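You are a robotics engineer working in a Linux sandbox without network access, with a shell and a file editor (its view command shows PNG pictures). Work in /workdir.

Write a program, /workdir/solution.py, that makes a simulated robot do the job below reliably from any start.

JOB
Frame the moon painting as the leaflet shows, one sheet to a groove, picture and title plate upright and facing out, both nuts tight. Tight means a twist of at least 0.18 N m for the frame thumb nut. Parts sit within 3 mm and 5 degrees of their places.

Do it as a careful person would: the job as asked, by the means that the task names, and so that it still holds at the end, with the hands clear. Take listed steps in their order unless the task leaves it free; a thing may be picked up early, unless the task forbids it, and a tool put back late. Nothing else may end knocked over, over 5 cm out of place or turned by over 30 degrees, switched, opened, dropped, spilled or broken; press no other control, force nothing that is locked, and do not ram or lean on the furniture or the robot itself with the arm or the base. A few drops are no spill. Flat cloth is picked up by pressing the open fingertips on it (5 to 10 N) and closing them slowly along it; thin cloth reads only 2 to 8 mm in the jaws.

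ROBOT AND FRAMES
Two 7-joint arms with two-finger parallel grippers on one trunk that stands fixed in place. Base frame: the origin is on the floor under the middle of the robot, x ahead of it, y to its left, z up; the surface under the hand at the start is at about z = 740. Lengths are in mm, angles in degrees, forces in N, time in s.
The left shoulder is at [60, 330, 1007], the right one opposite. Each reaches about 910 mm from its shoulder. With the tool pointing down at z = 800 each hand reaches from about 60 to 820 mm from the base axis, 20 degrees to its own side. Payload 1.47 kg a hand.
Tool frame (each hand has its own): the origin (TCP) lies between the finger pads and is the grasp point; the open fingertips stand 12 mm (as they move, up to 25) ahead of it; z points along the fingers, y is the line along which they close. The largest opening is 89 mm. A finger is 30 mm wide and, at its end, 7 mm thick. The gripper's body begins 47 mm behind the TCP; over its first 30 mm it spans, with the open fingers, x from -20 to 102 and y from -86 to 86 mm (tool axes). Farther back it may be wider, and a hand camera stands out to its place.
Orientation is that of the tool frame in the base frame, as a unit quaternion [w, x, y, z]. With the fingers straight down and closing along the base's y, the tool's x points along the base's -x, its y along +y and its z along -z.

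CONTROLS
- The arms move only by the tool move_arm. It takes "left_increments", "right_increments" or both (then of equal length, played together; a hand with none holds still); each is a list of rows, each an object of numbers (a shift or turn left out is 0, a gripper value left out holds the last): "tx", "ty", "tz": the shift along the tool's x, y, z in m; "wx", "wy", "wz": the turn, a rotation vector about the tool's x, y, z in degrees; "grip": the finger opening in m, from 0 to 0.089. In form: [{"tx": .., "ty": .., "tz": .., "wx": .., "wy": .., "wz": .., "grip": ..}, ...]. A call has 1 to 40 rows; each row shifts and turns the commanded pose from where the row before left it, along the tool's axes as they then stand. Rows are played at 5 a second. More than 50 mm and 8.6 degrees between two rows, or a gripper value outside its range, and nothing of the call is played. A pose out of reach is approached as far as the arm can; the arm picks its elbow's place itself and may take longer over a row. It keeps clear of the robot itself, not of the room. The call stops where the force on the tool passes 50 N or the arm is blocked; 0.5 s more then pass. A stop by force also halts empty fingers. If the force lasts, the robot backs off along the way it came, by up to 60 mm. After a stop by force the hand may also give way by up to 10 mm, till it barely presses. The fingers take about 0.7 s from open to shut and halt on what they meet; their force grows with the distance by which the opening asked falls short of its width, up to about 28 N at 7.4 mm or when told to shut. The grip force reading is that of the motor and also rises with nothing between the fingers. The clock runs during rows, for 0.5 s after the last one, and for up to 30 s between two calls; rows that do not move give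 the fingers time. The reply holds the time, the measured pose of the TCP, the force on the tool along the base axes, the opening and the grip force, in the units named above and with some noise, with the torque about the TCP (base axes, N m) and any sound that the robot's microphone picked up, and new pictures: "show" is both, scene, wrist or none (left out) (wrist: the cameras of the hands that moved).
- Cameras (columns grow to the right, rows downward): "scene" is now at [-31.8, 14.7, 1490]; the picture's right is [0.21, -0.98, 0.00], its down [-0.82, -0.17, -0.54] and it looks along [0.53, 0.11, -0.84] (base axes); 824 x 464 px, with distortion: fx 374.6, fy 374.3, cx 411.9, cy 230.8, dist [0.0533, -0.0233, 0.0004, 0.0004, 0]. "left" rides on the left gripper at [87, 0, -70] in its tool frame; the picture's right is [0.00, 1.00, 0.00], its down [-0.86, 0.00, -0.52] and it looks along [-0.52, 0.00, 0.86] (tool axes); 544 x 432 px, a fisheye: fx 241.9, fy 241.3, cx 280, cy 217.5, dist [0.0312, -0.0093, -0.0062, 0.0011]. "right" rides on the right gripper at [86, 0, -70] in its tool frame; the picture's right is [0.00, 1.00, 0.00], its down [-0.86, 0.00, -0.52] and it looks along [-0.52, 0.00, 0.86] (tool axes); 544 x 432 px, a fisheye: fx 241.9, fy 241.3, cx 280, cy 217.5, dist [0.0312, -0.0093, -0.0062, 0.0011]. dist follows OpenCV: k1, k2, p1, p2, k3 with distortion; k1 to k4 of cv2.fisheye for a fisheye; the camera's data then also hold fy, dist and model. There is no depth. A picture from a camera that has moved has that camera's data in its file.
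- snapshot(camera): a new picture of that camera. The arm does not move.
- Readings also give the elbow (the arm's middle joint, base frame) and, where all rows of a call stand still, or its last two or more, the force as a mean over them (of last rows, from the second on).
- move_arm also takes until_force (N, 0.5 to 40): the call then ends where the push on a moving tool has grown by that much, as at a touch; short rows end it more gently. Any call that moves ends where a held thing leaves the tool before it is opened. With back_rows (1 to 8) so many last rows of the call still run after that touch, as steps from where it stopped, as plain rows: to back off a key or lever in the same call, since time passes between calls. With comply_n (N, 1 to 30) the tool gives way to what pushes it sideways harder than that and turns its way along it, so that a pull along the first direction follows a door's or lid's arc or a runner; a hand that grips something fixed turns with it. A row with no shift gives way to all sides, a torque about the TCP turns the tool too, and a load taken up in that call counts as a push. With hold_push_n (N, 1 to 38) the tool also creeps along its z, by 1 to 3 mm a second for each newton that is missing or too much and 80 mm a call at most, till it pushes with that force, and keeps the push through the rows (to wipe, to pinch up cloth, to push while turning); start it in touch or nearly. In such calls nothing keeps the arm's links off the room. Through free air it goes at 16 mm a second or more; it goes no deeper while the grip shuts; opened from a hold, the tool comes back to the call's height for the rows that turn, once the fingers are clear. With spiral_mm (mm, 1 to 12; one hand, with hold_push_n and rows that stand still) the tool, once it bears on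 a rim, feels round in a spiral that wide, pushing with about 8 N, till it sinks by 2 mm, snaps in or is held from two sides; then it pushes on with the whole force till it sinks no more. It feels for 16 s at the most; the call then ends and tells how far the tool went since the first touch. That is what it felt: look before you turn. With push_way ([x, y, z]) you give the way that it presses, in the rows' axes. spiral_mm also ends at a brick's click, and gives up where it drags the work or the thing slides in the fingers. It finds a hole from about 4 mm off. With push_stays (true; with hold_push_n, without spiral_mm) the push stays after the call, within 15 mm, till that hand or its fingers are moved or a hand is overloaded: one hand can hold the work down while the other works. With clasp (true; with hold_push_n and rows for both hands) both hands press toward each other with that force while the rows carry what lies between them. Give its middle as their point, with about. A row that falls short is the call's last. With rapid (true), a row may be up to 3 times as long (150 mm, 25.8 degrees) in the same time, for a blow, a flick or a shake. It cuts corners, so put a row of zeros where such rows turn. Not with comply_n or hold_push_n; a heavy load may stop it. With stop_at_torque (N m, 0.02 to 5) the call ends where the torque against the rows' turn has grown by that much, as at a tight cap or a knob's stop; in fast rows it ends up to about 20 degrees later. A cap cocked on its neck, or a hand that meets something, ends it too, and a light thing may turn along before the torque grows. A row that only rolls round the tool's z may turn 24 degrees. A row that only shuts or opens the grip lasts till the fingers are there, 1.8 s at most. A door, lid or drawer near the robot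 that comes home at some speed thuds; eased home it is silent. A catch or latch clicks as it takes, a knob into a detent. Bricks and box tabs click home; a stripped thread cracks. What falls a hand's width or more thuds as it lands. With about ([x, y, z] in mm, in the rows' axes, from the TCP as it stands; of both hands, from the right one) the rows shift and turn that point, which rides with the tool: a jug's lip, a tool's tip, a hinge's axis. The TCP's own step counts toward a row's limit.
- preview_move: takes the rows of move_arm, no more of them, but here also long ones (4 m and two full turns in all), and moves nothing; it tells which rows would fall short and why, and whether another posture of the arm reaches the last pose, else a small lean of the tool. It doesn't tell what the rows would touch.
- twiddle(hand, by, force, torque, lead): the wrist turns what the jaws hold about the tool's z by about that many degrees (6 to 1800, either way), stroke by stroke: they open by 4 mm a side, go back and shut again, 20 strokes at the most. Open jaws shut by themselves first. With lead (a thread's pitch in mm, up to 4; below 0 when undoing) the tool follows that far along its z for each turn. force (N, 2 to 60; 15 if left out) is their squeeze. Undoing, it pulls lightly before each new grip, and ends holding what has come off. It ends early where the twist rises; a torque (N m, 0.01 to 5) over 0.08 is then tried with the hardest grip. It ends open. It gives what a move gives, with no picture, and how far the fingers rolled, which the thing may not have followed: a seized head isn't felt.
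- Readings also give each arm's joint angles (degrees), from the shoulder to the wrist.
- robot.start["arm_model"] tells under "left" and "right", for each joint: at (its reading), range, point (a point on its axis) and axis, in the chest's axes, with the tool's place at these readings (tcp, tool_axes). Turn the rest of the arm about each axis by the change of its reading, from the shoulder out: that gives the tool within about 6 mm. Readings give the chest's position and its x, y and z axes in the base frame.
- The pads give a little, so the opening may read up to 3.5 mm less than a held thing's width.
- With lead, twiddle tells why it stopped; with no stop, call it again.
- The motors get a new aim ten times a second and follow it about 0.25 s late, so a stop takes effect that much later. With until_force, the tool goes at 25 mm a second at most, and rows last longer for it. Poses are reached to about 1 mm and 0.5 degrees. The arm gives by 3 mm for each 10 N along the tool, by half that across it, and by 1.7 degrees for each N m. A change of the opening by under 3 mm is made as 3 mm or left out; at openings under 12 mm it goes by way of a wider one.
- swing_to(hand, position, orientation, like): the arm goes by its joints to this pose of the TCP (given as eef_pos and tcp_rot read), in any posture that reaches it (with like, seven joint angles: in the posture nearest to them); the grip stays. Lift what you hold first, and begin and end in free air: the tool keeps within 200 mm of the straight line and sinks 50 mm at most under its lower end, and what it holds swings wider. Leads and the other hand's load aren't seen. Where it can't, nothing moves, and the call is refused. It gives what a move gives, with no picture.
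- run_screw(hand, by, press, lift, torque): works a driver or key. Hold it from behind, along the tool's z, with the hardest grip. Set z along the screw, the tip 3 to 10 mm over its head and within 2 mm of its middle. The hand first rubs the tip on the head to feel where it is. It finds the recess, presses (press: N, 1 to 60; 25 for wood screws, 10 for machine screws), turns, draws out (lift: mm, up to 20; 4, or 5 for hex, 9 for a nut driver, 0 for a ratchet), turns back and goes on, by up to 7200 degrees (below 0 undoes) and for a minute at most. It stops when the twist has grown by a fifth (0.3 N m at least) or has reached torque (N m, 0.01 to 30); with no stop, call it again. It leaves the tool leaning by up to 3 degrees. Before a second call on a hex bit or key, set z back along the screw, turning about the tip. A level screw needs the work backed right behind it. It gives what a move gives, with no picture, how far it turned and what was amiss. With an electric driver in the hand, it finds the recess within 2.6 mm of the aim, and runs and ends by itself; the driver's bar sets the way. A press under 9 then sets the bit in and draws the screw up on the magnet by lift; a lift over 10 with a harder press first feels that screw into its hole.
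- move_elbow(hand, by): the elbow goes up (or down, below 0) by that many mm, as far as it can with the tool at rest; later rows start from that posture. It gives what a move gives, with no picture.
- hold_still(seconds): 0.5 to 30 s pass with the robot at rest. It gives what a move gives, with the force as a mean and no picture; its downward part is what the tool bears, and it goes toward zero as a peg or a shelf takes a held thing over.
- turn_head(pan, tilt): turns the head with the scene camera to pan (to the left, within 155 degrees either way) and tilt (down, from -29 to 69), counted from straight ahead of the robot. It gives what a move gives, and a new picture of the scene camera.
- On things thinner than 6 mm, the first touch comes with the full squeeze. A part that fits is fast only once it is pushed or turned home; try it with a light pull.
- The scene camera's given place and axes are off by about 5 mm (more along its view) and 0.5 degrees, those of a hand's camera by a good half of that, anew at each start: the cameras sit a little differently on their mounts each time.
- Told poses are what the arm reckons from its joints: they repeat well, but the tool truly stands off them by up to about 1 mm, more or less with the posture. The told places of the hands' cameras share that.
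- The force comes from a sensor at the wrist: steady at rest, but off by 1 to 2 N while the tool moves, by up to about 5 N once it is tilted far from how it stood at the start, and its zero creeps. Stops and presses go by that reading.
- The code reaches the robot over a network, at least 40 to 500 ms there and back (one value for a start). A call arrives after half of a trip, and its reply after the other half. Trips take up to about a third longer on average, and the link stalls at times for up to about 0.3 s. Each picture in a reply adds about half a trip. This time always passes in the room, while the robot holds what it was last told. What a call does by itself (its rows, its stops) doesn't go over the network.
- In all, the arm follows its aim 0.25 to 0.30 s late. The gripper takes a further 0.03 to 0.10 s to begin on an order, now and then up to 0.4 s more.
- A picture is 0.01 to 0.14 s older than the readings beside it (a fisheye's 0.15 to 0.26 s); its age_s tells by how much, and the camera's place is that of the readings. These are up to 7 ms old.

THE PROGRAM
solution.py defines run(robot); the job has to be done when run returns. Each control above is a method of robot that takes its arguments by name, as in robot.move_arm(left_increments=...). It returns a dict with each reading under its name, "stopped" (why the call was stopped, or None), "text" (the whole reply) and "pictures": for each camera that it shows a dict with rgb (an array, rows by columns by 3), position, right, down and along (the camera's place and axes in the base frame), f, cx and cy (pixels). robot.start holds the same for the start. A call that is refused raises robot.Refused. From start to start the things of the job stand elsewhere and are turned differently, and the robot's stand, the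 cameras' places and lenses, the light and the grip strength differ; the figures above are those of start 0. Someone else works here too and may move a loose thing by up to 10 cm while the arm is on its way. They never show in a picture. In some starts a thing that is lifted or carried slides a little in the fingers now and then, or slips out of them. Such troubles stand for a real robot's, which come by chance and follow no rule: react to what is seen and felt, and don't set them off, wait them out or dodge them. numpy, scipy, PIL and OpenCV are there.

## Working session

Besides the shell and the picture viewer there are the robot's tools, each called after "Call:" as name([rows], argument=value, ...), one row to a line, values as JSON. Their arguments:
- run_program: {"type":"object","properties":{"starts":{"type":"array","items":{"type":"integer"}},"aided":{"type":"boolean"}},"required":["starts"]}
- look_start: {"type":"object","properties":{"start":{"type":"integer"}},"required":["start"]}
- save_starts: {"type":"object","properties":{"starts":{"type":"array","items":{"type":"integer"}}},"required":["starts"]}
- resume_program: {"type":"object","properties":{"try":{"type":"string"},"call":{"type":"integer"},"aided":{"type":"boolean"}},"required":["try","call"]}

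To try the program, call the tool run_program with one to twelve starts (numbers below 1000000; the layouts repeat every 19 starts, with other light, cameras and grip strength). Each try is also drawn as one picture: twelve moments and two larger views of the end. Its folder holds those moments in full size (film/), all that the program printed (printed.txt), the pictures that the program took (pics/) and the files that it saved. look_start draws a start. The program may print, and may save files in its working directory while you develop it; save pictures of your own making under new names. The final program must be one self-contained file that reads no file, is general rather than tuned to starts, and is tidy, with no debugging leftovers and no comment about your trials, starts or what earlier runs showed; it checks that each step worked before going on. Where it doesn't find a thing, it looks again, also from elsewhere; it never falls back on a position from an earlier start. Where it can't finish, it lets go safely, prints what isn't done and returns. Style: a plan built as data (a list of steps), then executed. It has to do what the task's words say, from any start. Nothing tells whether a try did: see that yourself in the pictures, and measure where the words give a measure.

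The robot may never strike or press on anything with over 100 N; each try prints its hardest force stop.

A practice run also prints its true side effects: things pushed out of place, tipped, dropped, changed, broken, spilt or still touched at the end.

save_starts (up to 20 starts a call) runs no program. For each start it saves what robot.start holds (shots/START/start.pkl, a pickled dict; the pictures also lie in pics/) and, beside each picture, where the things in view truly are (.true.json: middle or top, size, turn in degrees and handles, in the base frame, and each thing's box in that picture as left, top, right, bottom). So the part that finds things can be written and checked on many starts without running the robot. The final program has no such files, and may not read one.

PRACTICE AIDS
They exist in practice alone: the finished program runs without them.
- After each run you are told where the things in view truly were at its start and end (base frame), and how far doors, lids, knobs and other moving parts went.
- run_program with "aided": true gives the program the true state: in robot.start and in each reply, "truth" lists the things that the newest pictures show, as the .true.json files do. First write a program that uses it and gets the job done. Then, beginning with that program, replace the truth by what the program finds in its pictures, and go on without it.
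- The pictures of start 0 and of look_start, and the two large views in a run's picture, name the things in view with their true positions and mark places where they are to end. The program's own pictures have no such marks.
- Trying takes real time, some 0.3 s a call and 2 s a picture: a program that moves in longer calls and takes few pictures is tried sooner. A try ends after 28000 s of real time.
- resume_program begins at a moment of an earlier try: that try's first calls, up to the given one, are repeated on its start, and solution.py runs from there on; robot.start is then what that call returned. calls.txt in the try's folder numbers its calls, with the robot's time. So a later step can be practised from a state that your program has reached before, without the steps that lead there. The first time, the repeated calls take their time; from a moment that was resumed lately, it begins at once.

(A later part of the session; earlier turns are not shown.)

```bash
cd /workdir && cat src/45_parts* src/47_flats* src/50_hand*
```

```text
# ---------------------------------------------------------------- locating the parts

def locate(edges, T, views, blockers, spread, reaches=(8, 5, 3, 2, 2), pivot=None):
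    """The pose near T that lays the edges on those of the views, and the fit.

    spread tells how far it may be off: shifts and turns in the pivot's frame, else in the room's axes.
    """
    pivot = pose(None, T[:3, 3]) if pivot is None else pivot
    rest, slips = inverse(pivot) @ T, len(views) > 1

    def in_view(number):
        seen = inverse(views[number].camera) @ pivot
        return lambda x: seen @ nudge(x[:6] + (np.r_[x[6 + 3 * number:9 + 3 * number], 0, 0, 0] if slips else 0)) @ rest

    terms = [Term(view, edges, in_view(number), blockers) for number, view in enumerate(views)]
    fit = Fit(terms, [*spread] + [0.5] * 3 * len(views) * slips, reaches)
    return pivot @ nudge(fit.x[:6]) @ rest, fit


def at_height(T, z, eye):
    """The pose slid along the line of sight to a height. One view tells a small thing's distance poorly."""
    return pose(T[:3, :3], eye + (T[:3, 3] - eye) * (z - eye[2]) / (T[2, 3] - eye[2]))


def nearest_views(views, T, count):
    views = [view for view in views if view.shows(T[None, :3, 3])[0]]
    return sorted(views, key=lambda view: distance(view.camera, T))[:count]


def squared(T, up):
    """The turn next to that of T in which its axis number up is plumb."""
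    way = T[:3, up] * np.sign(T[2, up])
    return turn(unit(np.cross(way, Z)), np.degrees(np.arccos(min(way[2], 1.0)))) @ pose(T[:3, :3])


def laid_flat(shape, T, board):
    """The pose next to T in which the shape lies on a face, on the board or on the table beside it."""
    up = 2 if shape is NUT or shape is RAIL else int(np.abs(T[2, :3]).argmax())
    on_board = (np.abs(BOARD.at(board).local(T[:3, 3]))[:2] < BOARD.high[:2]).all()
    height = board[2, 3] + shape.half[up] + (0 if on_board else BOARD.low[2])
    return shift(T[0, 3], T[1, 3], height) @ squared(T, up)


def straightened(shape, T):
    """The pose of a leaning thing once it is set straight on its lower edge."""
    up = int(np.abs(T[2, :3]).argmax())
    return shift(*T[:3, 3] + shape.half[up] * (Z - np.sign(T[2, up]) * T[:3, up])) @ squared(T, up)


def pin_down(shape, rough, views, blockers, board):
    """The exact pose of a loose part and its support. It lies flat unless the views speak against that."""
    flat, fit = locate(shape.edges, laid_flat(shape, rough, board), views, blockers, (4, 4, 0.5, 0.2, 0.2, 8))
    best = (flat, fit.support, fit.support + 0.08)
    if fit.support < 0.85:
        if shape is NUT:
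            starts = [pose(None, rough[:3, 3]) @ turn(Z, yaw) @ turn(Y, lean) for yaw in range(0, 360, 45) for lean in (25, 50, 75)]
        else:
            starts = [rough @ turn(axis, by) for axis, by in ((Z, 0), (Z, 30), (Z, -30), (Z, 90), (X, 10), (X, -10), (Y, 10), (Y, -10))]
        for start in starts:
            T, fit = locate(shape.edges, start, views, blockers, (4, 4, 4, 8, 8, 8), (6, 4, 3, 2, 2))
            if fit.support > best[2]:
                best = (T, fit.support, fit.support)
    return best[:2]


def ribbing(views, T, face, blockers):
    """How strongly a face of a side (+1 or -1 along its x) is striped by grooves. None if it is not seen."""
    across = np.arange(-13, 13, 0.5)
    points = place(T, grid([12.5 * face], across, np.arange(-48, 49, 4))[0])
    wave = np.exp(2j * np.pi * across / (GROOVES[0] - GROOVES[1])) * np.hanning(len(across))
    strengths = []
    for view in views:
        pixels = view.project(points)
        seen = view.shows(points, blockers).all(0) & (face * unit(view.eye - points[0]) @ T[:3, 0] > 0.2)
        along = unit(np.gradient(pixels[0], axis=0))[:, ::-1] * (1, -1)
        seen &= np.abs(((pixels[-1] - pixels[0]) * along).sum(1)) > 14
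        if seen.sum() > 5:
            shade = np.log(sample(view.rgb.mean(2, dtype=np.float32), pixels[:, seen]) + 8).mean(1)
            strengths.append(abs((shade - shade.mean()) @ wave) / np.abs(wave).sum())
    return float(np.mean(sorted(strengths)[-2:])) if strengths else None


# ---------------------------------------------------------------- the sheets and the plate in pictures

class OutlineSearch(Search):
    """Where the views show straight edges of any colour, other than those of the board and the known boxes."""

    WAYS = 12                       # the directions of an edge that are told apart

    def __init__(self, views, board, known):
        self.views, self.known, self.maps = views, [], []
        self.chance = np.random.default_rng(0)
        corners = place(board, grid((-160, 160), (-400, 400), (0,)).reshape(4, 3)[[0, 1, 3, 2, 0]])
        for view in views:
            clear = view.without(known)
            rims = view.project(np.linspace(corners[:-1], corners[1:], 60, axis=1))
            cv2.polylines(clear, rims.round().astype(np.int32), False, 0, 4)
            self.maps.append((self.edge_distances(view, clear), clear))

    def edge_distances(self, view, clear):
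        """For each direction, how far each pixel is from an edge that runs that way."""
        lab = cv2.GaussianBlur(view.lab * np.float32((1, 2, 1.5)), (0, 0), 0.8)
        down, right = np.gradient(lab, axis=(0, 1))
        v, u = np.mgrid[-8:9, -8:9]
        ways = [(np.cos(a), np.sin(a)) for a in np.arange(self.WAYS) * np.pi / self.WAYS]
        steps = []
        for c, s in ways:
            kernel = np.exp(-((u * c + v * s) / 5) ** 2 - ((v * c - u * s) / 0.6) ** 2)
            steps.append(np.linalg.norm(cv2.filter2D(np.float32(down * c - right * s), -1, kernel / kernel.sum()), axis=2))
        strongest = cv2.dilate(np.max(steps, 0), np.ones((5, 5)))
        edges = [(step > 0.5) & (step > 0.85 * strongest) & (clear > 0) for step in steps]
        return np.array([cv2.distanceTransform(np.uint8(~edge), cv2.DIST_L2, 3) for edge in edges])

    def contrast(self, edges, poses, depth):
        """For each pose of a flat shape, the share of its rim that lies within depth pixels of an edge."""
        points, along, _, _ = np.split(edges.rows[edges.points[:, 0] < 0], 4, axis=1)
        probes = np.float32(np.stack([points, points + along])[:, None] @ poses[:, :3, :3].transpose(0, 2, 1) + poses[:, None, :3, 3])
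        total, count = np.zeros((2, len(poses)))
        for view, (distances, clear) in zip(self.views, self.maps):
            here, ahead = view.project(probes)
            way = np.round(heading(ahead - here) * self.WAYS / 180).astype(int) % self.WAYS
            u, v = np.moveaxis(np.clip(here.round().astype(int), 0, np.array(clear.shape[::-1]) - 1), 2, 0)
            face_on = np.abs((unit(view.eye - poses[:, :3, 3]) * poses[:, :3, 0]).sum(1))
            weight = clear[v, u] * ramp(face_on, 0, 0.3)[:, None]
            total += (weight * ramp(distances[way, v, u], 1.5 * depth, 0)).sum(1)
            count += weight.sum(1)
        return total / (count + 0.5 * len(points))

    def landings(self, shape, dropped, floor, scatter, count=20000):
        """Poses in which a flat thing may have come to rest after a fall from a pose."""
        chance = self.chance
        yaws = heading(dropped[:3, 1]) - 90 + chance.normal(0, scatter / 2.5, count)
        tilts = np.where(chance.random(count) < 0.65, chance.normal(90, 12, count), chance.uniform(0, 180, count))
        angles = np.c_[yaws, tilts, chance.normal(0, scatter / 10, count)]
        poses = np.tile(np.eye(4), (count, 1, 1))
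        poses[:, :3, :3] = Rotation.from_euler('ZYZ', angles, degrees=True).as_matrix()
        poses[::10, :3, :3] = Rotation.random(count // 10, chance).as_matrix()
        poses[1::20, :3, :3] = dropped[:3, :3]
        poses[:, 2, 3] = floor - lowest(shape, poses) + chance.uniform(-8, 16, count).clip(0)
        poses[:, :2, 3] = dropped[:2, 3] + chance.normal(0, scatter, (count, 2))
        return poses

    def guesses(self, shape, T, floor, scatters):
        """Rough poses of a flat thing that is near T, or has fallen from there and strayed by the scatters."""
        spread = np.r_[5, 5, 5, vec(3, 6, 5) * (70 / shape.half[1]) ** 0.5]
        seeds = [T[None]] * 2 + [self.landings(shape, T, floor, scatter) for scatter in scatters]
        return [T] + [self.climb(shape, poses, spread, 8)[1] for poses in seeds]


def face_tints(view, T, across, up, board):
    """The tints at a grid of points on the face of a flat thing."""
    pixels = view.project(place(T, grid([-1], across, up)[0]))
    return [sample(tint, pixels) for tint in tints(view, board)]


def sky(view, T, board):
    """How much bluer a sheet's face is above than below, as that of the upright painting is."""
    yellowness = face_tints(view, T, np.arange(-50, 51, 5), np.arange(-35, 36, 5), board)[1]
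    return np.median(yellowness[:, :5]) - np.median(yellowness[:, -5:])


def lettering(view, T, board):
    """How much darker the plate's face is just above its middle, where its title is."""
    shade = face_tints(view, T, np.arange(-14, 15), np.arange(-2, 8), board)[2].mean(0)
    return (shade[0] + shade[-1]) / 2 - shade[3:7].mean()


def face_up(T, sign, enough, views, blockers, board):
    """Of the four poses with the same outline as T, the one in which the views show the sign on the face.

    Where none shows enough of it, the face is taken to be the side that is not seen, and not upright.
    """
    def rating(P):
        facing = [view for view in views if unit(P[:3, 3] - view.eye) @ P[:3, 0] > 0.3
                  and view.shows(P[None, :3, 3], blockers)[0]]
        return max((sign(view, P, board) for view in facing), default=enough - P[2, 2] / 1000)

    return max((T @ turn(axis, by) for axis, by in ((X, 0), (Z, 180), (X, 180), (Y, 180))), key=rating)


def sheet_names(view, poses, board):
    """Which sheet stands at each of the four poses, by a view of their faces."""
    likeness = []
    for T in poses:
        middle = face_tints(view, T, np.arange(-40, 41, 5), np.arange(-20, 21, 5), board)
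        border = face_tints(view, T, np.r_[-74:-57, 58:75], np.arange(-30, 31, 5), board)
        likeness.append({'backing board': np.median(middle[0]), 'painting': abs(sky(view, T, board)),
                         'mount': paper(*border).mean() * 0.5, 'pane': -np.median(middle[0])})
    return max(itertools.permutations(likeness[0]),
               key=lambda names: sum(entry[name] for entry, name in zip(likeness, names)))


# ---------------------------------------------------------------- moving a hand

DOWN = turn(Y, 180)                 # fingers down, the hand's camera toward the robot


class Trouble(Exception):
    """A step did not go as planned."""


class Slipped(Trouble):
    """The held thing has left the fingers."""


def pointing_down(x, y, z, yaw, pitch=0.0):
    """A pose of the tool. Pitch leans it over to its camera's side."""
    return level(x, y, z, yaw) @ turn(Y, -pitch) @ DOWN


def twist(T):
    """The yaw that a tool, or each of them, would have if it were set upright by the shortest way."""
    x, z = T[..., :3, 0], T[..., :3, 2]
    return heading(-x - x[..., 2:] / (1.000001 - z[..., 2:]) * z)


def lean(T):
    """The rotation vector that leans an upright tool over to this one."""
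    return unit(np.cross(-Z, T[:3, 2])) * tilt(T @ DOWN)


def between(S, T, step=40.0, extra_twist=0.0):
    """Poses along the straight way from S to T, the last being T."""
    first, last = (np.r_[P[:3, 3], lean(P)] for P in (S, T))
    by = wrap(twist(T) - twist(S)) + extra_twist
    count = int(max(distance(S, T) / step, (abs(by) + np.linalg.norm(last[3:] - first[3:])) / 7.5)) + 1
    return [nudge(first + s * (last - first)) @ turn(Z, twist(S) + s * by) @ DOWN for s in np.arange(1, count + 1) / count]


def rows_through(start, poses):
    rows = []
    for T in poses:
        values = step_of(inverse(start) @ T) / (1000, 1000, 1000, 1, 1, 1)
        rows.append({key: float(value) for key, value in zip(('tx', 'ty', 'tz', 'wx', 'wy', 'wz'), values)})
        start = T
    return rows


class Hand:
    """One arm with its gripper and camera."""

    ARM_LENGTH, WRIST_BEHIND, WRIST_OFFSET = 649.0, 247.0, 76.0

    def __init__(self, robot, name):
        self.robot, self.name, self.reply = robot, name, robot.start
        self.sign = 1 if name == 'left' else -1
        self.mount = Mount(self.pose, robot.start['pictures'][name])
        self.shoulder = vec(*robot.start['chest position']) + robot.start['arm_model'][name]['point'][0]
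        self.rest = shift(*self.shoulder) @ pointing_down(220, 240 * self.sign, 90, 130 * self.sign)
        self.aim, self.trust = self.pose, 1     # the commanded pose, and the number of readings it rests on
        self.posture = self.joints[:6]          # an easy posture of the arm
        self.least_opening = -np.inf            # below this, what it held is gone

    def reading(self, key):
        return np.array(self.reply[f'{self.name}_{key}'], float)

    @property
    def pose(self):
        w, x, y, z = self.reading('tcp_rot')
        return pose(Rotation.from_quat([x, y, z, w]).as_matrix(), self.reading('eef_pos'))

    @property
    def opening(self):
        return float(self.reading('opening'))

    @property
    def joints(self):
        return self.reading('joint angles')

    @property
    def wound_up(self):
        """Whether the shoulder has worked itself round toward the end of its range."""
        return abs(self.joints[0]) > 110 or abs(self.joints[2]) > 110

    @property
    def wrench(self):
        return np.r_[self.reading('contact_force'), self.reading('wrist_torque')]

    # What the arm can reach

    def spare_reach(self, T):
        """By how much the arm is longer than it needs to be for this pose, or for each of these."""
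        T = np.asarray(T)
        way = T[..., :3, 2]
        to_wrist = T[..., :3, 3] - self.WRIST_BEHIND * way - self.shoulder
        across = unit(to_wrist - (to_wrist * way).sum(-1, keepdims=True) * way)
        return self.ARM_LENGTH - np.linalg.norm(to_wrist - self.WRIST_OFFSET * across, axis=-1)

    def within_reach(self, T, spare=15.0):
        """The pose, drawn toward the shoulder as far as need be."""
        inward = unit((self.shoulder - T[:3, 3]) * (1, 1, 0))
        poses = [shift(*inward * back) @ T for back in range(0, 500, 5)]
        return poses[int(np.argmax(self.spare_reach(poses) > spare))]

    def bearing(self, T):
        return heading(T[..., :3, 3] - self.shoulder)

    def roll(self, T):
        """About where the last joint stands at this pose, or at each of these."""
        return (self.sign * (twist(T) - self.bearing(T))) % 360 - 180

    def effort(self, poses):
        """How awkward each pose is for this arm; infinite where it is out of the question."""
        spare, roll, leaning = self.spare_reach(poses), np.abs(self.roll(poses)), tilt(poses @ DOWN)
        effort = 3 * ramp(spare, 70, 10) - spare / 400 + 3 * ramp(roll, 110, 175) + (leaning / 25) ** 2
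        return np.where((spare > 10) & (roll < 175) & (leaning < 62), effort, np.inf)

    def winding(self, S, T, roll=None):
        """The whole turn to add on the way from S to T so that the last joint stays in its range."""
        roll = self.roll(S) if roll is None else roll + wrap(self.roll(S) - roll)
        by = self.sign * (self.roll(T) - roll) + wrap(self.bearing(T) - self.bearing(S))
        return 360 * round((by - wrap(twist(T) - twist(S))) / 360)

    def reaches(self, *legs):
        """Whether the robot says that it can go along these lists of poses from where it is."""
        poses = [leg[i] for leg in legs for i in np.unique(np.linspace(len(leg) - 1, 0, 40 // len(legs)).astype(int))]
        try:
            reply = self.robot.preview_move(**{f'{self.name}_increments': rows_through(self.aim, poses)})
        except self.robot.Refused:
            return False
        return 'fall short' not in reply['text']

    def can_visit(self, stops):
        """Whether the arm can go to these poses one after the other."""
        starts, rolls = [self.pose, *stops[:-1]], [self.joints[6]] + [None] * len(stops)
        return self.reaches(*[between(S, T, 80, self.winding(S, T, roll)) for S, T, roll in zip(starts, stops, rolls)])

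    # Moves

    def call(self, control, **arguments):
        """One call to the robot. Gives why it stopped, or ''."""
        try:
            self.reply = getattr(self.robot, control)(**arguments)
        except self.robot.Refused as refusal:
            raise Trouble(f'the {self.name} arm refused a move: {refusal}') from None
        self.aim, self.trust = self.pose, 1
        stopped = self.reply['stopped'] or ''
        if 'left the tool' in stopped or self.opening < self.least_opening:
            self.least_opening = -np.inf
            raise Slipped(f'it slipped out of the {self.name} hand')
        return stopped

    def play(self, rows, **options):
        return self.call('move_arm', **{f'{self.name}_increments': rows}, **options)

    def stay(self, rows, **options):
        """Play rows that leave the commanded pose as it is."""
        known = self.aim, self.trust
        if not self.play(rows, **options):
            self.aim, self.trust = known

    def look(self):
        self.stay([{}], show='wrist')
        return View(self.reply['pictures'][self.name], self.mount, self.opening)

    def grip(self, opening):
        self.least_opening = -np.inf
        self.stay([{'grip': opening / 1000}, {}])

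    def follow(self, poses, **options):
        """Pass through the poses. True if a touch (until_force) ended the move."""
        for first in range(0, len(poses), 40):
            start, trust, part = self.aim, self.trust, poses[first:first + 40]
            stopped = self.play(rows_through(start, part), **options)
            if "on the row's line" in stopped:
                near, way = min(part, key=lambda T: distance(T, self.pose)), unit((part[-1] - start)[:3, 3])
                self.aim, self.trust = shift(*way * (way @ (self.pose - near)[:3, 3])) @ near, trust
            if 'as much as was asked' in stopped:
                return True
            if stopped or distance(self.pose, part[-1]) > 12 or angle(self.pose, part[-1]) > 4:
                raise Trouble(f'the {self.name} hand did not get to its pose {stopped}'.strip())
            if distance(self.pose, part[-1]) < 2.5 and angle(self.pose, part[-1]) < 1:
                self.trust = min(trust + 1, 6)
                self.aim = part[-1] @ nudge(step_of(inverse(part[-1]) @ self.pose) / self.trust)
        return False

    def move(self, T, step=40.0):
        self.follow(between(self.aim, T, step))

    def settle(self, T):
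        """Go exactly to a pose nearby. The arm falls short along its last way, so that way is straight down."""
        self.follow(between(self.aim, raised(T, 8), 15) + [raised(T, 4), T])

    def touch(self, T, force, step=2.5):
        """Go toward T until something pushes back with the force. True if it did."""
        return self.follow(between(self.aim, T, step), until_force=force)

    def press(self, force, **options):
        """Sink straight down until the tool bears with the force."""
        self.play([{}] * 3, hold_push_n=force, push_way=list(-self.pose[2, :3]), **options)

    def swing_to_rest(self):
        like = [*self.posture, self.roll(self.rest)]
        self.call('swing_to', hand=self.name, position=self.rest[:3, 3].tolist(), orientation=quaternion(self.rest),
                  like=[float(joint) for joint in like])

    def ways(self, goal, boxes, obstacles, passed):
        """Clear ways to the goal for the boxes on the tool: up, across and down.

        On a long way across they also keep clear of the passed boxes.
        """
        start = self.aim
        ends = clearance([start, goal], boxes, obstacles)
        lowest, extra = max(start[2, 3], goal[2, 3]), self.winding(start, goal, self.joints[6])
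        far = np.hypot(*(goal - start)[:2, 3]) > 40 or angle(start, goal) > 20 or extra
        for room, slant in itertools.product((25, 14, 6), (0, 0.7)):
            for rise in range(0, 300, 20):
                up, down = (self.within_reach(shift(*(lowest + rise - T[2, 3]) * (Z - slant * T[:3, 2] * (1, 1, 0))) @ T, 6)
                            for T in (start, goal))
                checks = ((between(start, up, 10), obstacles, min(ends[0] - 1, room)),
                          (between(up, down, 15, extra), obstacles + passed * bool(far), room if far else min(*ends - 1, room)),
                          (between(down, goal, 10), obstacles, min(ends[1] - 1, room)))
                if all(clearance(poses, boxes, others).min() >= need for poses, others, need in checks):
                    yield between(start, up, 20), between(up, down, 35, extra), between(down, goal, 20)
                    break

    def travel(self, goal, obstacles, passed=(), load=()):
        """Go to the goal clear of the obstacles. False, with no move made, if there is no way."""
        for legs in self.ways(goal, gripper_boxes(self.opening) + list(load), obstacles, list(passed)):
            if self.reaches(*legs):
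                self.follow([T for leg in legs for T in leg])
                return True
        return False
```

```bash
cd /workdir && cat src/55_grasps* src/60_scene*
```

```text
# ---------------------------------------------------------------- ways to hold the parts

STANDOFF = 65.0                     # the TCP's height over a part when the hand stops to look at it


class Grasp:
    """The tool's pose T in a part's frame, the part's width there and the opening to come with.

    The fingers go to the entry pose and close on a span; these differ from T and the width where the part
    swings round once it is lifted. A grasp that feels lowers its fingertips to the ground before it closes.
    """

    def __init__(self, T, width, opening, cost, entry=None, span=None, feels=False):
        self.T, self.width, self.opening, self.cost, self.feels = T, width, opening, cost, feels
        self.entry, self.span = T if entry is None else entry, span or width


def grasps(shape, widths, heights, pitches, bites, gaps=(12, 5)):
    """All grasps across the widths (by yaw) whose fingertips pass a point of the shape's axis by a bite.

    Of the heights, bites and gaps the first are the best.
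    """
    found, ranked = [], (enumerate(options) for options in (heights, bites, gaps))
    for (yaw, width), pitch, (i, height), (j, bite), (k, gap) in itertools.product(widths.items(), pitches, *ranked):
        T = pointing_down(0, 0, height, yaw, pitch) @ shift(z=bite - tip_reach(width))
        if clearance([T], GRIPPER_BODY, [shape])[0] > 6:
            cost = 0.7 * i + 0.7 * j + k + 1.5 * (width < max(widths.values()))
            found.append(Grasp(T, width, width + 2 * gap, cost))
    return found


def sheet_grasps():
    """Grasps on a sheet's faces at any edge or corner. A lying sheet is met at a slant, one finger under it."""
    found = []
    for quarter, slant, yaw in itertools.product(range(4), range(-60, 61, 10), (90, 270)):
        half_width, half_height = SHEET.half[1:][::(-1) ** quarter]
        spots = [(share * (half_width - 16), 0, (12, 8)) for share in (0, 0.5, -0.5, 1, -1)]
        for along, slope, bites in [*spots, (half_width, 45, (20, 14))]:
            edge = turn(X, 90 * quarter) @ shift(0, along, half_height) @ turn(X, -slope) @ pointing_down(0, 0, 0, yaw)
            for rank, bite in enumerate(bites):
                thickness = 2 / np.cos(np.radians(slant))
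                span = thickness + bite * np.tan(np.radians(abs(slant)))
                opening = span + (10 if slant else 18)
                aside = np.sign(slant) * ((opening - thickness) / 2 - 2)
                entry = edge @ turn(X, slant) @ shift(0, aside, bite - tip_reach(opening))
                cost = 1.5 * rank + (slant / 25) ** 2 + abs(slant) / 20 + abs(along) / 60
                found.append(Grasp(edge @ shift(z=bite - tip_reach(2)), 2, opening, cost, entry, span))
    return found


def plate_grasps():
    """Grasps on the plate's ends from all round, and those that pinch it off the ground."""
    ends = {0: 60, 180: 60}
    found = [Grasp(grasp.T @ shift(x), 60, grasp.opening, grasp.cost + abs(x) / 4)
             for grasp in grasps(PLATE, ends, (0,), range(-180, 180, 5), (4, 1), (7,)) for x in (0, 3, -3)]
    return found + [Grasp(grasp.T, 60, grasp.opening, 2.5, grasp.T @ shift(z=-4), feels=True)
                    for grasp in grasps(PLATE, ends, (0,), (90, -90), (1,), (5,))]


def side_grasps(steepest):
    return grasps(SIDE, {0: 36, 180: 36, 90: 25, 270: 25}, (34, 16, -2), range(-steepest, steepest + 1, 15), (8, 0))


def nut_grasps(steepest):
    widths = dict.fromkeys(range(0, 360, 15), 26)
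    return grasps(NUT, widths, (0,), range(-steepest, steepest + 1, 15), (4.5, 1.5, -1.5), (10, 5))


# The grasps in which a part can be fitted, and those in which it can be moved about.
FITTING = {SIDE: side_grasps(45),
           SHEET: grasps(SHEET, {90: 2, 270: 2}, (52.5,), range(-30, 31, 10), (12,), (13,)),
           RAIL: grasps(RAIL, {90: 40, 270: 40}, (0,), range(-20, 21, 10), (4.5, 2, 0)),
           NUT: nut_grasps(30),
           PLATE: grasps(PLATE, {0: 60}, (18.8,), (30, 35), (15,), (10,))}
MOVING = {SIDE: side_grasps(120), SHEET: sheet_grasps(), RAIL: FITTING[RAIL], NUT: nut_grasps(45), PLATE: plate_grasps()}


def backed_off(T, by):
    """The tool, or each of them, drawn back upward in the plane of its fingers."""
    T = T.copy()
    T[..., :3, 3] += unit(Z - T[..., 2:3, 1] * T[..., :3, 1]) * np.asarray(by)[..., None]
    return T


class Move:
    """A part to be taken by a hand in a grasp and put at a goal, after hovering over it."""

    def __init__(self, part, hand, grasp, goal, hover):
        self.part, self.hand, self.grasp, self.goal, self.hover = part, hand, grasp, goal, hover

    @property
    def pick(self):
        return self.part.gripped_pose @ self.grasp.entry

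    @property
    def standoff(self):
        """How far above the grasp the hand stops to look at the part."""
        return highest(self.part.shape, self.part.pose) - self.pick[2, 3] + STANDOFF

    @property
    def lift(self):
        """How far the hand has to rise for the part to hang free."""
        shape = self.part.shape
        return 30 + max(lowest(shape, self.part.pose) - lowest(shape, self.pick @ inverse(self.grasp.T)), 0)

    @property
    def stops(self):
        end = self.goal @ self.grasp.T
        return [backed_off(self.pick, self.standoff), self.pick, raised(self.pick, self.lift), raised(end, self.hover), end]


# ---------------------------------------------------------------- what is where

class Missed(Trouble):
    """A part is not where it was thought to be."""

    def __init__(self, part, how='is not where it was'):
        super().__init__(f'the {part.name} {how}')
        self.part = part


class Part:
    def __init__(self, name, shape, T):
        self.name, self.shape, self.pose = name, shape, T
        self.seat = None            # its pose on the foot, once it is fitted
        self.stand = None           # the stand in which a sheet or the plate waits
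        self.sure = True            # whether it has been seen well enough to be taken
        self.tight = False

    @property
    def box(self):
        return self.shape.at(self.pose)

    @property
    def gripped_pose(self):
        """Its pose once the fingers close. What leans in a stand is set straight by them."""
        return straightened(self.shape, self.pose) if self.stand else self.pose

    @property
    def ready(self):
        """Whether it may be fitted as it is. A sheet or the plate has to stand upright first."""
        return self.shape not in STANDS or self.stand is not None and tilt(self.pose) < 20


LOOSE = (('rail', RAIL, walnut, 1, Box((-200, -440, 0), (200, 440, 20))),
         ('side', SIDE, walnut, 2, Box((-200, -440, 0), (300, 440, 62))),
         ('nut', NUT, brass, 2, Box((-200, -440, -8), (200, 440, 16))))
# What shows which way up a part is, and how much of that is enough.
SIGNS = {'painting': (sky, 0.2), 'plate': (lettering, 0.03)}


class Scene:
    """The poses of the board, the leaflet, the foot and the parts."""

    def __init__(self, board):
        self.board, self.foot, self.leaflet = board, board @ FOOT_ON_BOARD, None
        self.parts, self.lost = [], []

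    def lose(self, part):
        """Strike a part off until it is found again."""
        self.parts.remove(part)
        part.seat, part.stand, part.sure, part.tight = None, None, False, False
        if part.shape in STANDS:
            self.lost.append(part)

    def free(self, name):
        return [part for part in self.parts if part.name == name and part.seat is None]

    def fitted(self, seat):
        """The part that sits on this seat, or None."""
        return next((part for part in self.parts if part.seat is not None and offset(part.seat, seat) < 2
                     and abs((part.seat - seat)[2, 3]) < 7), None)

    def move_foot(self, T):
        self.foot = T
        for part in self.parts:
            if part.seat is not None:
                part.pose = T @ part.seat

    def grounds(self):
        return [BOARD.at(self.board), Box((-600, -1000, -200), (600, 1000, BOARD.low[2]), self.board)]

    def behind_leaflet(self):
        return [] if self.leaflet is None else [Box(LEAFLET.low, LEAFLET.high + 60 * X, self.leaflet @ LEAFLET.T)]

    def things(self, but=None):
        """Boxes round all that stands on the board."""
        return ([box.at(self.board) for box in FIXTURES] + [box.at(self.foot) for box in (FOOT, *RODS)]
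                + [part.box for part in self.parts if part is not but])

    def blockers(self, but=None):
        """Boxes round what may hide a part."""
        return [BOARD.at(self.board)] + self.things(but)

    def obstacles(self, but=None):
        standing = [part.box.grown(4) for part in self.parts if part is not but and part.shape is SHEET and part.seat is None]
        return self.things(but) + standing + self.behind_leaflet()

    def airspace(self):
        """The room over the board in which a loose part may turn up."""
        return [Box(BOARD.low, BOARD.high + 108 * Z, self.board)]

    # Finding the sheets and the plate

    def set_in(self, stand, shape, T):
        """The pose next to T in which a flat thing stands straight in a stand."""
        local = inverse(self.board @ stand.T) @ T
        axes = local[:3, :3].round()
        return self.board @ stand.T @ pose(axes, (0, local[1, 3], np.abs(axes[2]) @ shape.half))

    def stand_of(self, shape, T):
        """The stand in which a thing at this pose stands, or None."""
        for stand in STANDS.get(shape, ()):
            slot = self.board @ stand.T
            if abs(T[:3, 0] @ slot[:3, 0]) > 0.96 and np.abs(T[:3, :3].T @ slot[:3, 1]).max() > 0.998:
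                if offset(T, slot) < 25 and distance(straightened(shape, T), self.set_in(stand, shape, T)) < 3.5:
                    return stand
        return None

    def find_standing(self, views, overview):
        """Enter the sheets and the plate, which wait in their stands."""
        for shape, stands in STANDS.items():
            poses = [self.board @ stand.T @ shift(z=shape.high[2]) for stand in stands]
            names = sheet_names(overview, poses, self.board) if shape is SHEET else ['plate']
            for name, T, stand in zip(names, poses, stands):
                part = Part(name, shape, T)
                part.stand = stand
                part.sure = name not in SIGNS or name == 'painting' and sky(overview, T, self.board) > SIGNS[name][1]
                self.parts.append(part)
        for part in self.parts:
            part.pose, _ = self.in_stand(part, nearest_views(views, part.pose, 8))

    def in_stand(self, part, views):
        """The pose of a sheet or the plate that leans in its stand, and the support."""
        straight = self.set_in(part.stand, part.shape, part.pose)
        base = level(*straight[:2, 3], lowest(part.shape, straight), heading(self.board[:3, 0]))
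        fits = [locate(part.shape.edges, base @ turn(Y, leaning) @ inverse(base) @ straight, views, self.blockers(part),
                       (0.8, 2, 0.7, 0.1, 3, 0.5), pivot=base) for leaning in (-4.5, 0, 4.5)]
        T, fit = max(fits, key=lambda entry: entry[1].support)
        return T, fit.support

    def find_flat(self, part, views, scatters=()):
        """Look for a sheet or the plate near its pose, and as far as the scatters go. True if it is found."""
        shape, floor, best = part.shape, self.board[2, 3], 0.62
        tall = [box for box in self.things(part) if box.middle[2, 3] > floor + 20]
        search, found = OutlineSearch(views, self.board, tall + self.behind_leaflet()), None
        for rough in search.guesses(shape, part.pose, floor, scatters):
            T, fit = locate(shape.edges, rough, views, self.blockers(part), (3, 3, 3, 4, 4, 4), (4, 3, 2, 2))
            merit = fit.support * fit.count / (fit.count + 20)
            known = any(distance(T, other.pose) < 5 for other in self.parts if other is not part)
            if merit > best and not known and floor + BOARD.low[2] - 3 < lowest(shape, T) < floor + ROD_TOP:
                best, found = merit, T
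        if found is not None:
            part.pose, part.stand = found, self.stand_of(shape, found)
        return found is not None

    def find_lost(self, views):
        """Enter the sheets and the plate that have fallen. Gives the names of those not found."""
        for part in list(self.lost):
            near = nearest_views(views, levelled(part.pose, self.board[2, 3]), len(views) // 2)
            if self.find_flat(part, near, (25, 25, 40, 40, 60, 60, 90, 90, 130, 130)):
                self.lost.remove(part)
                self.parts.append(part)
        return [part.name for part in self.lost]

    def orient_flat(self, part, views):
        """Turn a flat part's frame so that its face is at -x and its top at +z. Plain sheets go any way."""
        if part.name in SIGNS:
            part.pose = face_up(part.pose, *SIGNS[part.name], views, self.blockers(part), self.board)
        else:
            part.pose = part.pose @ turn(X, 180 * (part.pose[2, 2] < 0))
            part.pose = part.pose @ turn(Z, 180 * (part.pose[:3, 0] @ self.board[:3, 0] < 0))

    # Finding the other parts

    def find_loose(self, views):
        """Enter the rail, the sides and the nuts that are not yet fitted. Gives the names of those not found."""
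        missing = []
        self.parts = [part for part in self.parts if part.seat is not None or part.shape in STANDS]
        for name, shape, colour, count, region in LOOSE:
            count -= sum(part.name == name for part in self.parts)
            if count > 0:
                found = self.candidates(shape, colour, views, region.at(self.board), count)
                self.parts += [Part(name, shape, T) for T in found]
                missing += [name] * (count - len(found))
        for part in self.parts:
            if part.seat is None and part.shape not in STANDS:
                self.orient(part, views)
                part.sure &= tilt(part.pose) < 3 and BOARD.at(self.board).gap(part.pose[:3, 3] - part.shape.high[2] * Z - 5 * Z) < -2
        return missing

    def candidates(self, shape, colour, views, region, count):
        """The poses of up to count things of a shape in the region."""
        search = Search(views, colour, self.board, [box.grown(2) for box in self.things()], self.behind_leaflet())
        tried, rated = [], []
        for contrast, rough in search.best_poses(shape, region, count + 4):
            if contrast > 0.2 and all(shape.at(T).gap(rough[:3, 3]) > 6 for T in tried) and sum(merit > 1.3 for merit, _ in rated) < count:
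                T, support = pin_down(shape, rough, nearest_views(views, rough, 6), self.blockers(), self.board)
                tried.append(T)
                rated.append((support + search.contrast(shape.outline, T[None], 2.5)[0], T))
        return [T for merit, T in sorted(rated, key=lambda entry: -entry[0])[:count] if merit > 0.9]

    def orient(self, part, views, keep_ends=False):
        """Turn a part's frame so that its z is its top, and a side's x points out of the grooved face."""
        top, outward = part.pose[:3, 2], part.pose[:3, 3] - self.board[:3, 3]
        if not keep_ends and (top[2] if abs(top[2]) > 0.2 else top @ outward) < 0:
            part.pose = part.pose @ turn(X, 180)
        if part.shape is SIDE:
            ahead, behind = (ribbing(views, part.pose, face, self.blockers(part)) for face in (1, -1))
            part.sure = ahead is not None or behind is not None
            if (0.04 if ahead is None else ahead) < (0.04 if behind is None else behind):
                part.pose = part.pose @ turn(Z, 180)

    def find_near(self, part, views):
        """Look for a part near its pose, and see which way up it is. True if it is found."""
        if part.shape in STANDS:
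            if not self.find_flat(part, views):
                return False
            self.orient_flat(part, views)
            return True
        colour = next(colour for name, _, colour, _, _ in LOOSE if name == part.name)
        self.parts.remove(part)
        found = self.candidates(part.shape, colour, views, centred(70, 70, 40).at(pose(None, part.pose[:3, 3])), 1)
        self.parts.append(part)
        if not found:
            T, support = pin_down(part.shape, part.pose, views, self.blockers(part), self.board)
            found = [T] * (support > 0.65)
        if found:
            part.pose = found[0] @ turn(X, 180 * (found[0][:3, 2] @ part.pose[:3, 2] < 0))
            self.orient(part, views, keep_ends=part.shape is SIDE)
        return bool(found)

    # The frame

    def track_foot(self, views, hiding=(), search=False):
        """Correct the foot's pose by the views. True if they show it.

        hiding are boxes round what a hand puts in the way. With search it is also looked for farther off.
        """
        fitted = [part for part in self.parts if part.seat is not None]
        edges = sum((RAIL.edges.at(part.seat) for part in fitted if part.shape is RAIL), FRAME_EDGES)
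        T = start = levelled(self.foot, self.board[2, 3])
        for searched in (False, True)[:1 + search]:
            if searched:
                places = grid(np.arange(-100, 101, 10), np.arange(-100, 101, 10), [0], np.arange(-30, 31, 10))
                poses = start @ [level(*where) for where in places.reshape(-1, 4)]
                T = Search(views, walnut, self.board, hiding).climb(FOOT, poses, vec(5, 5, 0, 0, 0, 3), 8)[1]
            for reaches in ((12, 8, 5, 3), (5, 3, 2, 2))[not searched:]:
                blockers = [part.shape.at(raised(T @ part.seat, -1.5)) for part in fitted] + list(hiding)
                T, fit = locate(edges, T, views, blockers, (3, 3, 0.5, 0.1, 0.1, 2), reaches)
            if fit.support > 0.45 + 5 / max(fit.count, 1):
                self.move_foot(T)
                return True
        return False

    def shows_seated(self, part, views):
        """Whether the views show a fitted part on its seat."""
        self.track_foot(views, search=len(views) > 1)
        T, fit = locate(part.shape.edges, part.pose, views, self.blockers(part), (2, 2, 2, 1, 1, 1))
        return fit.support > (0.3 if part.shape is SHEET else 0.42) and distance(T, part.pose) < 3.5
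```

```bash
cd /workdir && cat src/70_job*
```

```text
# ---------------------------------------------------------------- the worker

# Poses over the board from which the left hand looks at it: x, y, z, yaw, pitch. The right hand's are mirrored.
SURVEY = ((-30, 270, 270, 70, 0), (110, 240, 280, 165, 0), (10, 120, 240, 265, 0), (-70, 60, 250, 180, -20),
          (-70, -10, 260, 95, 20), (110, -10, 280, 30, 0))
# How a part may have slid in the fingers: along the tool's x and z, and about its y.
SLIDES = ((0, 0, 0), (0, 5, 0), (0, 0, 6), (0, 0, -6), (5, 0, 0), (-5, 0, 0), (0, 6, 12), (0, 6, -12))
# How far off a held part may be: along and about the tool's axes. A sheet is seen edge on.
LOOSENESS = {SHEET: (0.01, 1.5, 0.01, 0.4, 0.01, 0.4), PLATE: (2, 0.3, 1.5, 0.2, 1.5, 0.2)}


class Worker:
    """Finds the parts, takes them and puts them down."""

    def __init__(self, robot):
        self.robot, self.hands = robot, [Hand(robot, 'left'), Hand(robot, 'right')]
        self.scene = None
        self.move, self.held = None, None       # the move in hand, and its part's pose in the tool's frame
        self.refuge = None                      # where that part can be put if the move comes to nothing

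    # Getting about

    def load(self, hand):
        return [self.move.part.shape.at(self.held)] if self.held is not None and self.move.hand is hand else []

    def other(self, hand):
        return self.hands[hand is self.hands[0]]

    def bulk(self, hand):
        """Boxes round a hand and what it holds."""
        return [box.at(hand.pose) for box in gripper_boxes(hand.opening) + self.load(hand)]

    def travel(self, hand, goal):
        """Bring a hand to a pose, the other one out of its way. False if there is no way."""
        self.park(self.other(hand))
        return self.go(hand, goal)

    def go(self, hand, goal):
        if self.scene is None:
            return hand.travel(goal, [Box((-2000, -2000, 0), (2000, 2000, TABLE_HEIGHT + 180))])
        obstacles = self.scene.obstacles(None if self.held is None else self.move.part) + self.scene.grounds()
        return hand.travel(goal, obstacles + self.bulk(self.other(hand)), self.scene.airspace(), self.load(hand))

    def park(self, hand):
        if distance(hand.pose, hand.rest) > 30 and not self.go(hand, hand.rest):
            hand.move(hand.within_reach(raised(hand.pose, max(hand.rest[2, 3] - hand.pose[2, 3], 0))))
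            hand.swing_to_rest()
        elif hand.wound_up:
            hand.swing_to_rest()

    def withdraw(self, hand):
        """Take an empty hand up and out of whatever it has been at."""
        rise = self.scene.board[2, 3] + 230 - hand.pose[2, 3]
        if rise > 0:
            if hand.opening > 0.8 and hand.reading('grip_force') > 5:
                hand.grip(min(hand.opening + 14, 89))
            hand.move(hand.within_reach(backed_off(hand.aim, rise), 3), 15)

    # Looking

    def look_round(self, board, change=0.0):
        """Views of the board from both hands' cameras. With a change they are taken from other places."""
        views = []
        for hand in self.hands:
            for x, y, z, yaw, pitch in SURVEY:
                goal = board @ pointing_down(x - change, y * hand.sign, z + change, (yaw + change) * hand.sign, pitch)
                if self.travel(hand, hand.within_reach(goal)):
                    if hand.opening < 80:
                        hand.grip(89)
                    views.append(hand.look())
        return views

    def survey(self):
        """Find the board and all that is on it."""
        for hand in self.hands:
            self.park(hand)
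        for pan, tilt_down in ((12, 54), (-15, 54), (40, 54), (12, 40)):
            overview = View(self.robot.turn_head(pan=pan, tilt=tilt_down)['pictures']['scene'])
            board = find_board([overview])
            if board is not None:
                views = self.look_round(board)
                board, foot, support = calibrate(views, find_board([overview, *views]))
                if support > 0.65:
                    break
        else:
            raise Trouble('the board with the foot is not to be seen')
        self.scene = Scene(board)
        self.scene.move_foot(foot)
        self.scene.leaflet = find_leaflet([overview, *views], board)
        self.scene.find_standing(views, overview)
        self.find_parts(views)

    def find_parts(self, views):
        """Find what is not yet fitted, with more views from elsewhere while something is missing."""
        for change in (25, 50, None):
            if not self.scene.find_lost(views) + self.scene.find_loose(views) or not change:
                break
            views = views + self.look_round(self.scene.board, change)

    def look_at(self, part):
        """Views of a part from close by and from four sides."""
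        views, flat = [], part.shape in STANDS
        x, y, top = *part.pose[:2, 3], highest(part.shape, part.pose)
        for yaw in heading(part.pose[:3, int(abs(part.pose[2, 0]) > 0.7)]) + vec(0, 180, 90, 270):
            poses = np.array([pointing_down(x, y, top + height, yaw, pitch) @ shift(x=back) for height in (60, 100, 140)
                              for pitch in (0, 20, -20) for back in (0, -60, 50)[:2 + flat]])
            sights = (poses @ self.hands[0].mount.told)[:, :3, 3] - part.pose[:3, 3]
            extra = np.array([distance(T, part.pose) / 40 for T in poses]) - 6 * flat * np.abs(unit(sights) @ part.pose[:3, 0])
            extra[clearance(poses, gripper_boxes(89), self.scene.obstacles()) < 20] = np.inf
            costs = np.array([hand.effort(poses) + extra for hand in self.hands])
            for number, n in zip(*np.unravel_index(np.argsort(costs, axis=None)[:4], costs.shape)):
                if costs[number, n] < np.inf and self.travel(self.hands[number], poses[n]):
                    self.hands[number].grip(89)
                    views.append(self.hands[number].look())
                    break
        if not views:
            raise Trouble(f'the {part.name} cannot be looked at')
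        return views

    def inspect(self, part):
        """Find a part's exact pose and which way up it is."""
        if not self.scene.find_near(part, self.look_at(part)):
            raise Missed(part)
        part.sure = True

    def confirm(self, part, hand):
        """Make sure that a part is on its seat: by the hand that is over it, else from all sides."""
        if not (self.scene.shows_seated(part, [hand.look()]) or self.scene.shows_seated(part, self.look_at(part))):
            raise Missed(part, 'is not on its seat')

    def sight(self, part, views):
        """Correct the pose of a part that is about to be taken."""
        if part.stand:
            T, support = self.scene.in_stand(part, views)
        else:
            spread = (3, 3, 0.7, 0.1, 0.1, 4) if tilt(part.pose) < 3 else (1.5, 1.5, 1.5, 2, 2, 2)
            reaches = (5, 3, 2, 2) if part.shape in STANDS else (10, 7, 4, 3, 2, 2)
            T, fit = locate(part.shape.edges, part.pose, views[-1:], self.scene.blockers(part), spread, reaches)
            support = fit.support * (fit.count >= 15)
            if part.shape is NUT:
                T = at_height(T, part.pose[2, 3], views[-1].eye)
        if support < (0.3 if part.shape in STANDS else 0.5):
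            raise Missed(part)
        part.pose = T

    def sight_held(self, view):
        """Correct the held part's pose in the fingers."""
        tool, shape = view.tool, self.move.part.shape
        pivot, hiding = tool @ shift(z=15), self.scene.blockers(self.move.part)
        spread, best = LOOSENESS.get(shape, (2, 1, 1.5, 0.2, 1.5, 0.2)), (0.0, None)
        for x, z, by in SLIDES[:1] if shape in (SHEET, NUT) else SLIDES:
            start = pivot @ nudge((x, 0, z, 0, by, 0)) @ inverse(pivot) @ tool @ self.held
            T, fit = locate(shape.edges, start, [view], hiding, spread, (10, 7, 4, 3, 2, 2), pivot)
            if fit.support > best[0] + 0.15:
                best = (fit.support, T)
            if best[0] > 0.65:
                break
        support, T = best
        if support > 0.4:
            self.held = inverse(tool) @ (at_height(T, (tool @ self.held)[2, 3], view.eye) if shape is NUT else T)

    # Choosing how to take a part

    def room(self, tools, part, opening, heights):
        """For each pose, the gripper's least gap to other things up to a height over it; none if it meets the ground."""
        boxes, obstacles = gripper_boxes(opening), self.scene.obstacles(part)
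        room = 30.0 * (clearance(tools, boxes, self.scene.grounds(), 2.0) > 1.2)
        for share in np.linspace(0, 1, 6):
            if (still := room > 0).any():
                gaps = clearance(backed_off(tools, share * heights)[still], boxes, obstacles, 15.0)
                room[still] = np.minimum(room[still], gaps)
        return room

    def pick_costs(self, part, poses, grasp):
        """For each hand, what it costs to grip the part so at each of these poses; infinite where it cannot."""
        tools = poses @ grasp.entry
        if tools[:, 2, 2].min() > -0.45:
            return np.full((2, len(poses)), np.inf)
        standoffs = highest(part.shape, poses) + STANDOFF - tools[:, 2, 3]
        costs = np.array([np.maximum(hand.effort(tools), hand.effort(backed_off(tools, standoffs))) for hand in self.hands])
        if (within := costs.min(0) < np.inf).any():
            room = self.room(tools[within], part, grasp.opening, standoffs[within])
            costs[:, within] += np.where(room > 3, 4 * ramp(room, 12, 3), np.inf)
        return costs + grasp.cost + 3 * np.abs(tools[:, 2, 1])

    def choose(self, parts, grasps, goals, hover, release=0.0, goal_costs=0.0):
        """The easiest move of one of the parts to one of the goals. None if there is none."""
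        for hand in self.hands:
            if hand.wound_up:
                self.park(hand)
        options = []
        for part, grasp in itertools.product(parts, grasps if len(goals) else ()):
            for hand, cost in zip(self.hands, self.pick_costs(part, part.gripped_pose[None], grasp)[:, 0]):
                if cost < np.inf:
                    ends = goals @ grasp.T
                    costs = cost + goal_costs + np.maximum(hand.effort(ends), hand.effort(raised(ends, hover)))
                    options += [(costs[n], Move(part, hand, grasp, goals[n], hover))
                                for n in np.argsort(costs)[:12] if costs[n] < np.inf]
        options.sort(key=lambda option: option[0])
        clear = (move for _, move in options
                 if self.room(raised(move.goal @ move.grasp.T, release)[None], move.part, move.grasp.width + 14, 60) > 4)
        return next((move for move in itertools.islice(clear, 40) if move.hand.can_visit(move.stops)), None)

    # Taking and letting go

    def take(self, move):
        """Grip the part and lift it."""
        part, hand, grasp = move.part, move.hand, move.grasp
        self.move = move
        self.approach(move)
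        off = step_of(inverse(hand.pose) @ move.pick)
        if grasp.feels and hand.touch(raised(hand.aim, -8), 2, 1):
            hand.follow([raised(hand.aim, 1)])
        hand.grip(0)
        least = grasp.width - min(3.5, grasp.width / 2)
        if not least < hand.opening < grasp.span + 2.5:
            raise Missed(part, 'did not come between the fingers')
        hand.least_opening = least / 2
        self.held = nudge(off * (1, 0, 1, 0, 1, 0)) @ inverse(grasp.T) @ shift(z=0.8 * (part.shape is NUT))
        self.refuge = move.goal if part.shape in STANDS and not part.stand else hand.pose @ self.held
        lift, part.stand = move.lift, None
        hand.move(raised(hand.aim, lift), 8)

    def approach(self, move):
        """Bring the open fingers round the part, looking at it on the way."""
        part, hand, grasp, views = move.part, move.hand, move.grasp, []
        if abs(hand.opening - grasp.opening) > 3 and hand.pose[2, 3] > self.scene.board[2, 3] + 200:
            hand.grip(grasp.opening)
        for aside in (-60, 0) if part.shape is SHEET and part.stand else (0,):
            over = shift(*aside * self.scene.board[:3, 0]) @ backed_off(move.pick, move.standoff)
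            if not self.travel(hand, hand.within_reach(over, 5)):
                raise Trouble(f'there is no way to the {part.name}')
            if abs(hand.opening - grasp.opening) > 3:
                hand.grip(grasp.opening)
            views.append(hand.look())
        self.sight(part, views)
        hand.settle(backed_off(move.pick, move.standoff - 25))
        if hand.touch(move.pick, 5, 4) and distance(hand.pose, move.pick) > 3:
            raise Missed(part, 'is not free to be gripped')
        if part.shape is not SHEET:
            self.sight(part, [hand.look()])
        if distance(hand.pose, move.pick) > 5:
            raise Missed(part, 'has moved')
        if distance(hand.pose, move.pick) > 1.5:
            hand.touch(move.pick, 5)

    def carry(self, goal):
        if not self.travel(self.move.hand, goal @ inverse(self.held)):
            raise Trouble(f'there is no way to carry the {self.move.part.name}')

    def let_go(self):
        """Open the fingers and draw them up, clear of the part."""
        hand, part = self.move.hand, self.move.part
        part.pose, self.held = hand.pose @ self.held, None
        hand.grip(min(self.move.grasp.width + (12 if part.shape is SHEET else 14), 89))
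        rise = highest(part.shape, part.pose) - hand.pose[2, 3] + 60
        hand.move(hand.within_reach(backed_off(hand.aim, rise), 3), 12)

    def put_down(self, goal):
        """Put the held part down at a goal other than its seat."""
        hand, part = self.move.hand, self.move.part
        stand = self.scene.stand_of(part.shape, goal)
        self.carry(raised(goal, 30))
        view = hand.look()
        self.sight_held(view)
        if stand:
            self.slot_in(stand, self.scene.set_in(stand, part.shape, goal), view)
        else:
            hand.settle(raised(goal, 12) @ inverse(self.held))
            hand.touch(raised(hand.aim, -18), 3, 2)
        part.sure = False
        self.let_go()

    def slot_in(self, stand, goal, view):
        """Lower the held sheet or plate into a stand: feel the top of its blocks, then try for the slot."""
        hand, slot = self.move.hand, self.scene.board @ stand.T
        hiding = self.scene.things(self.move.part)[len(FIXTURES):] + [box.at(hand.pose) for box in self.load(hand)]
        seen, fit = locate(stand.edges, slot, [view], hiding, (2, 2, 0.5, 0.1, 0.1, 0.3), (5, 3, 2, 2))
        if fit.support > 0.5:
            goal = seen @ inverse(slot) @ goal

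        def sinks_to(across):
            above = shift(*across * slot[:3, 0]) @ raised(goal, stand.depth + 8) @ inverse(self.held)
            hand.settle(above)
            hand.touch(raised(above, -stand.depth - 18), 3, 1.5)
            return hand.pose[2, 3]

        top = sinks_to(6)
        for across in (0, 0.7, -0.7, 1.4, -1.4, 2.1, -2.1, 2.8, -2.8):
            if sinks_to(across) < top - stand.depth / 2:
                break

    # Setting right a part that cannot be fitted as it is

    def resting_goals(self, part, postures):
        """Goals on free spots of the board in each of the postures and any yaw, and their costs."""
        scene, goals, rooms = self.scene, [], []
        spots = place(scene.board, grid(np.arange(-130, 131, 20), np.arange(-370, 371, 20), [0]).reshape(-1, 3))
        for posture, yaw in itertools.product(postures, range(0, 360, 30)):
            poses = np.tile(level(0, 0, -lowest(part.shape, posture), yaw) @ posture, (len(spots), 1, 1))
            corners = place(poses[0], part.shape.outline.points) + spots[:, None]
            poses[:, :3, 3] += spots
            room = clearance(poses, [part.shape], scene.obstacles(part), 70.0)
            room *= (np.abs(BOARD.at(scene.board).local(corners))[..., :2] < BOARD.high[:2] - 8).all((1, 2))
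            for _ in range(6):
                if room.max() > 15:
                    goals.append(poses[room.argmax()])
                    rooms.append(room.max())
                    room[np.linalg.norm(spots - spots[room.argmax()], axis=1) < 70] = 0
        goals = np.reshape(goals, (-1, 4, 4))
        rested = np.array([laid_flat(part.shape, T, scene.board) for T in goals]).reshape(-1, 4, 4)
        onward = [self.pick_costs(part, rested, grasp).min(0) for grasp in FITTING[part.shape] if grasp.cost < 2.3]
        return goals, 2 * ramp(np.array(rooms), 70, 15) + np.min(onward, axis=0)

    def stowing_goals(self, part, turns):
        """Goals for a sheet or the plate from which that many quarter turns are left to do, and their costs."""
        scene, shape, goals = self.scene, part.shape, []
        if shape is PLATE and turns == 1:
            tops = [scene.board @ box.middle @ shift(z=box.half[2] + 1) for stand in SHEET_STANDS for box in stand.boxes]
            goals = [top @ turn(Z, yaw) @ turn(Y, face) for top in tops for yaw in range(0, 360, 90) for face in (90, -90)]
        elif turns < 2 or part.name in SIGNS:
            rolls = {90 * turns, -90 * turns % 360} | (set() if part.name in SIGNS else {90 * turns + 180})
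            goals = [scene.set_in(stand, shape, scene.board @ stand.T @ turn(Z, yaw) @ turn(X, roll))
                     for stand in STANDS[shape] for yaw in (0, 180) for roll in rolls]
        goals = np.reshape(goals, (-1, 4, 4))
        goals = goals[clearance(raised(goals, 15), [shape], scene.obstacles(part)) > 2] if len(goals) else goals
        return goals, 3.0 * (part.name in SIGNS) * (goals[:, :3, 0] @ scene.board[:3, 0] < -0.5)

    def set_right(self, part):
        """Move a part: to where it is ready to be fitted if that can be done, else nearer to that."""
        if part.shape in STANDS:
            choices = (self.stowing_goals(part, turns) for turns in range(3))
        else:
            others = {NUT: [turn(Y, 30) @ turn(Z, yaw) for yaw in range(0, 360, 45)], RAIL: [turn(X, 180)],
                      SIDE: [turn(Y, 90) @ turn(Z, yaw) for yaw in range(0, 360, 90)]}
            choices = (self.resting_goals(part, postures) for postures in ([np.eye(4)], others[part.shape]))
        for goals, costs in choices:
            if move := self.choose([part], MOVING[part.shape], goals, 30, goal_costs=costs):
                self.take(move)
                self.put_down(move.goal)
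                return
        raise Missed(part, 'cannot be taken where it is')

    # Mishaps

    def take_note(self, trouble):
        """Strike off the part that a trouble shows to be gone."""
        if isinstance(trouble, Slipped) and self.held is not None:
            self.move.part.pose, self.held = self.move.hand.pose @ self.held, None
            self.scene.lose(self.move.part)
        elif isinstance(trouble, Missed):
            self.scene.lose(trouble.part)

    def put_back(self):
        """Put down what is still held: in its refuge, or else on whatever is under it."""
        try:
            self.put_down(self.refuge)
        except Trouble as trouble:
            if isinstance(trouble, Slipped) or self.held is None:
                raise
            self.move.hand.touch(raised(self.move.hand.aim, -400), 3, 5)
            self.move.part.sure = False
            self.let_go()

    def recover(self):
        """After a mishap: empty the hands, get them out and look for everything anew."""
        if self.held is not None:
            self.put_back()
        for hand in self.hands:
            self.withdraw(hand)
        views = self.look_round(self.scene.board)
        self.scene.track_foot(views, search=True)
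        self.find_parts(views)

    def finish(self):
        """Put down what is still held, and take the hands away."""
        actions = [self.put_back] * (self.held is not None) + [functools.partial(self.park, hand) for hand in self.hands]
        for action in actions:
            try:
                action()
            except Trouble as trouble:
                self.take_note(trouble)
                print(f'While clearing the hands: {trouble}.')
```

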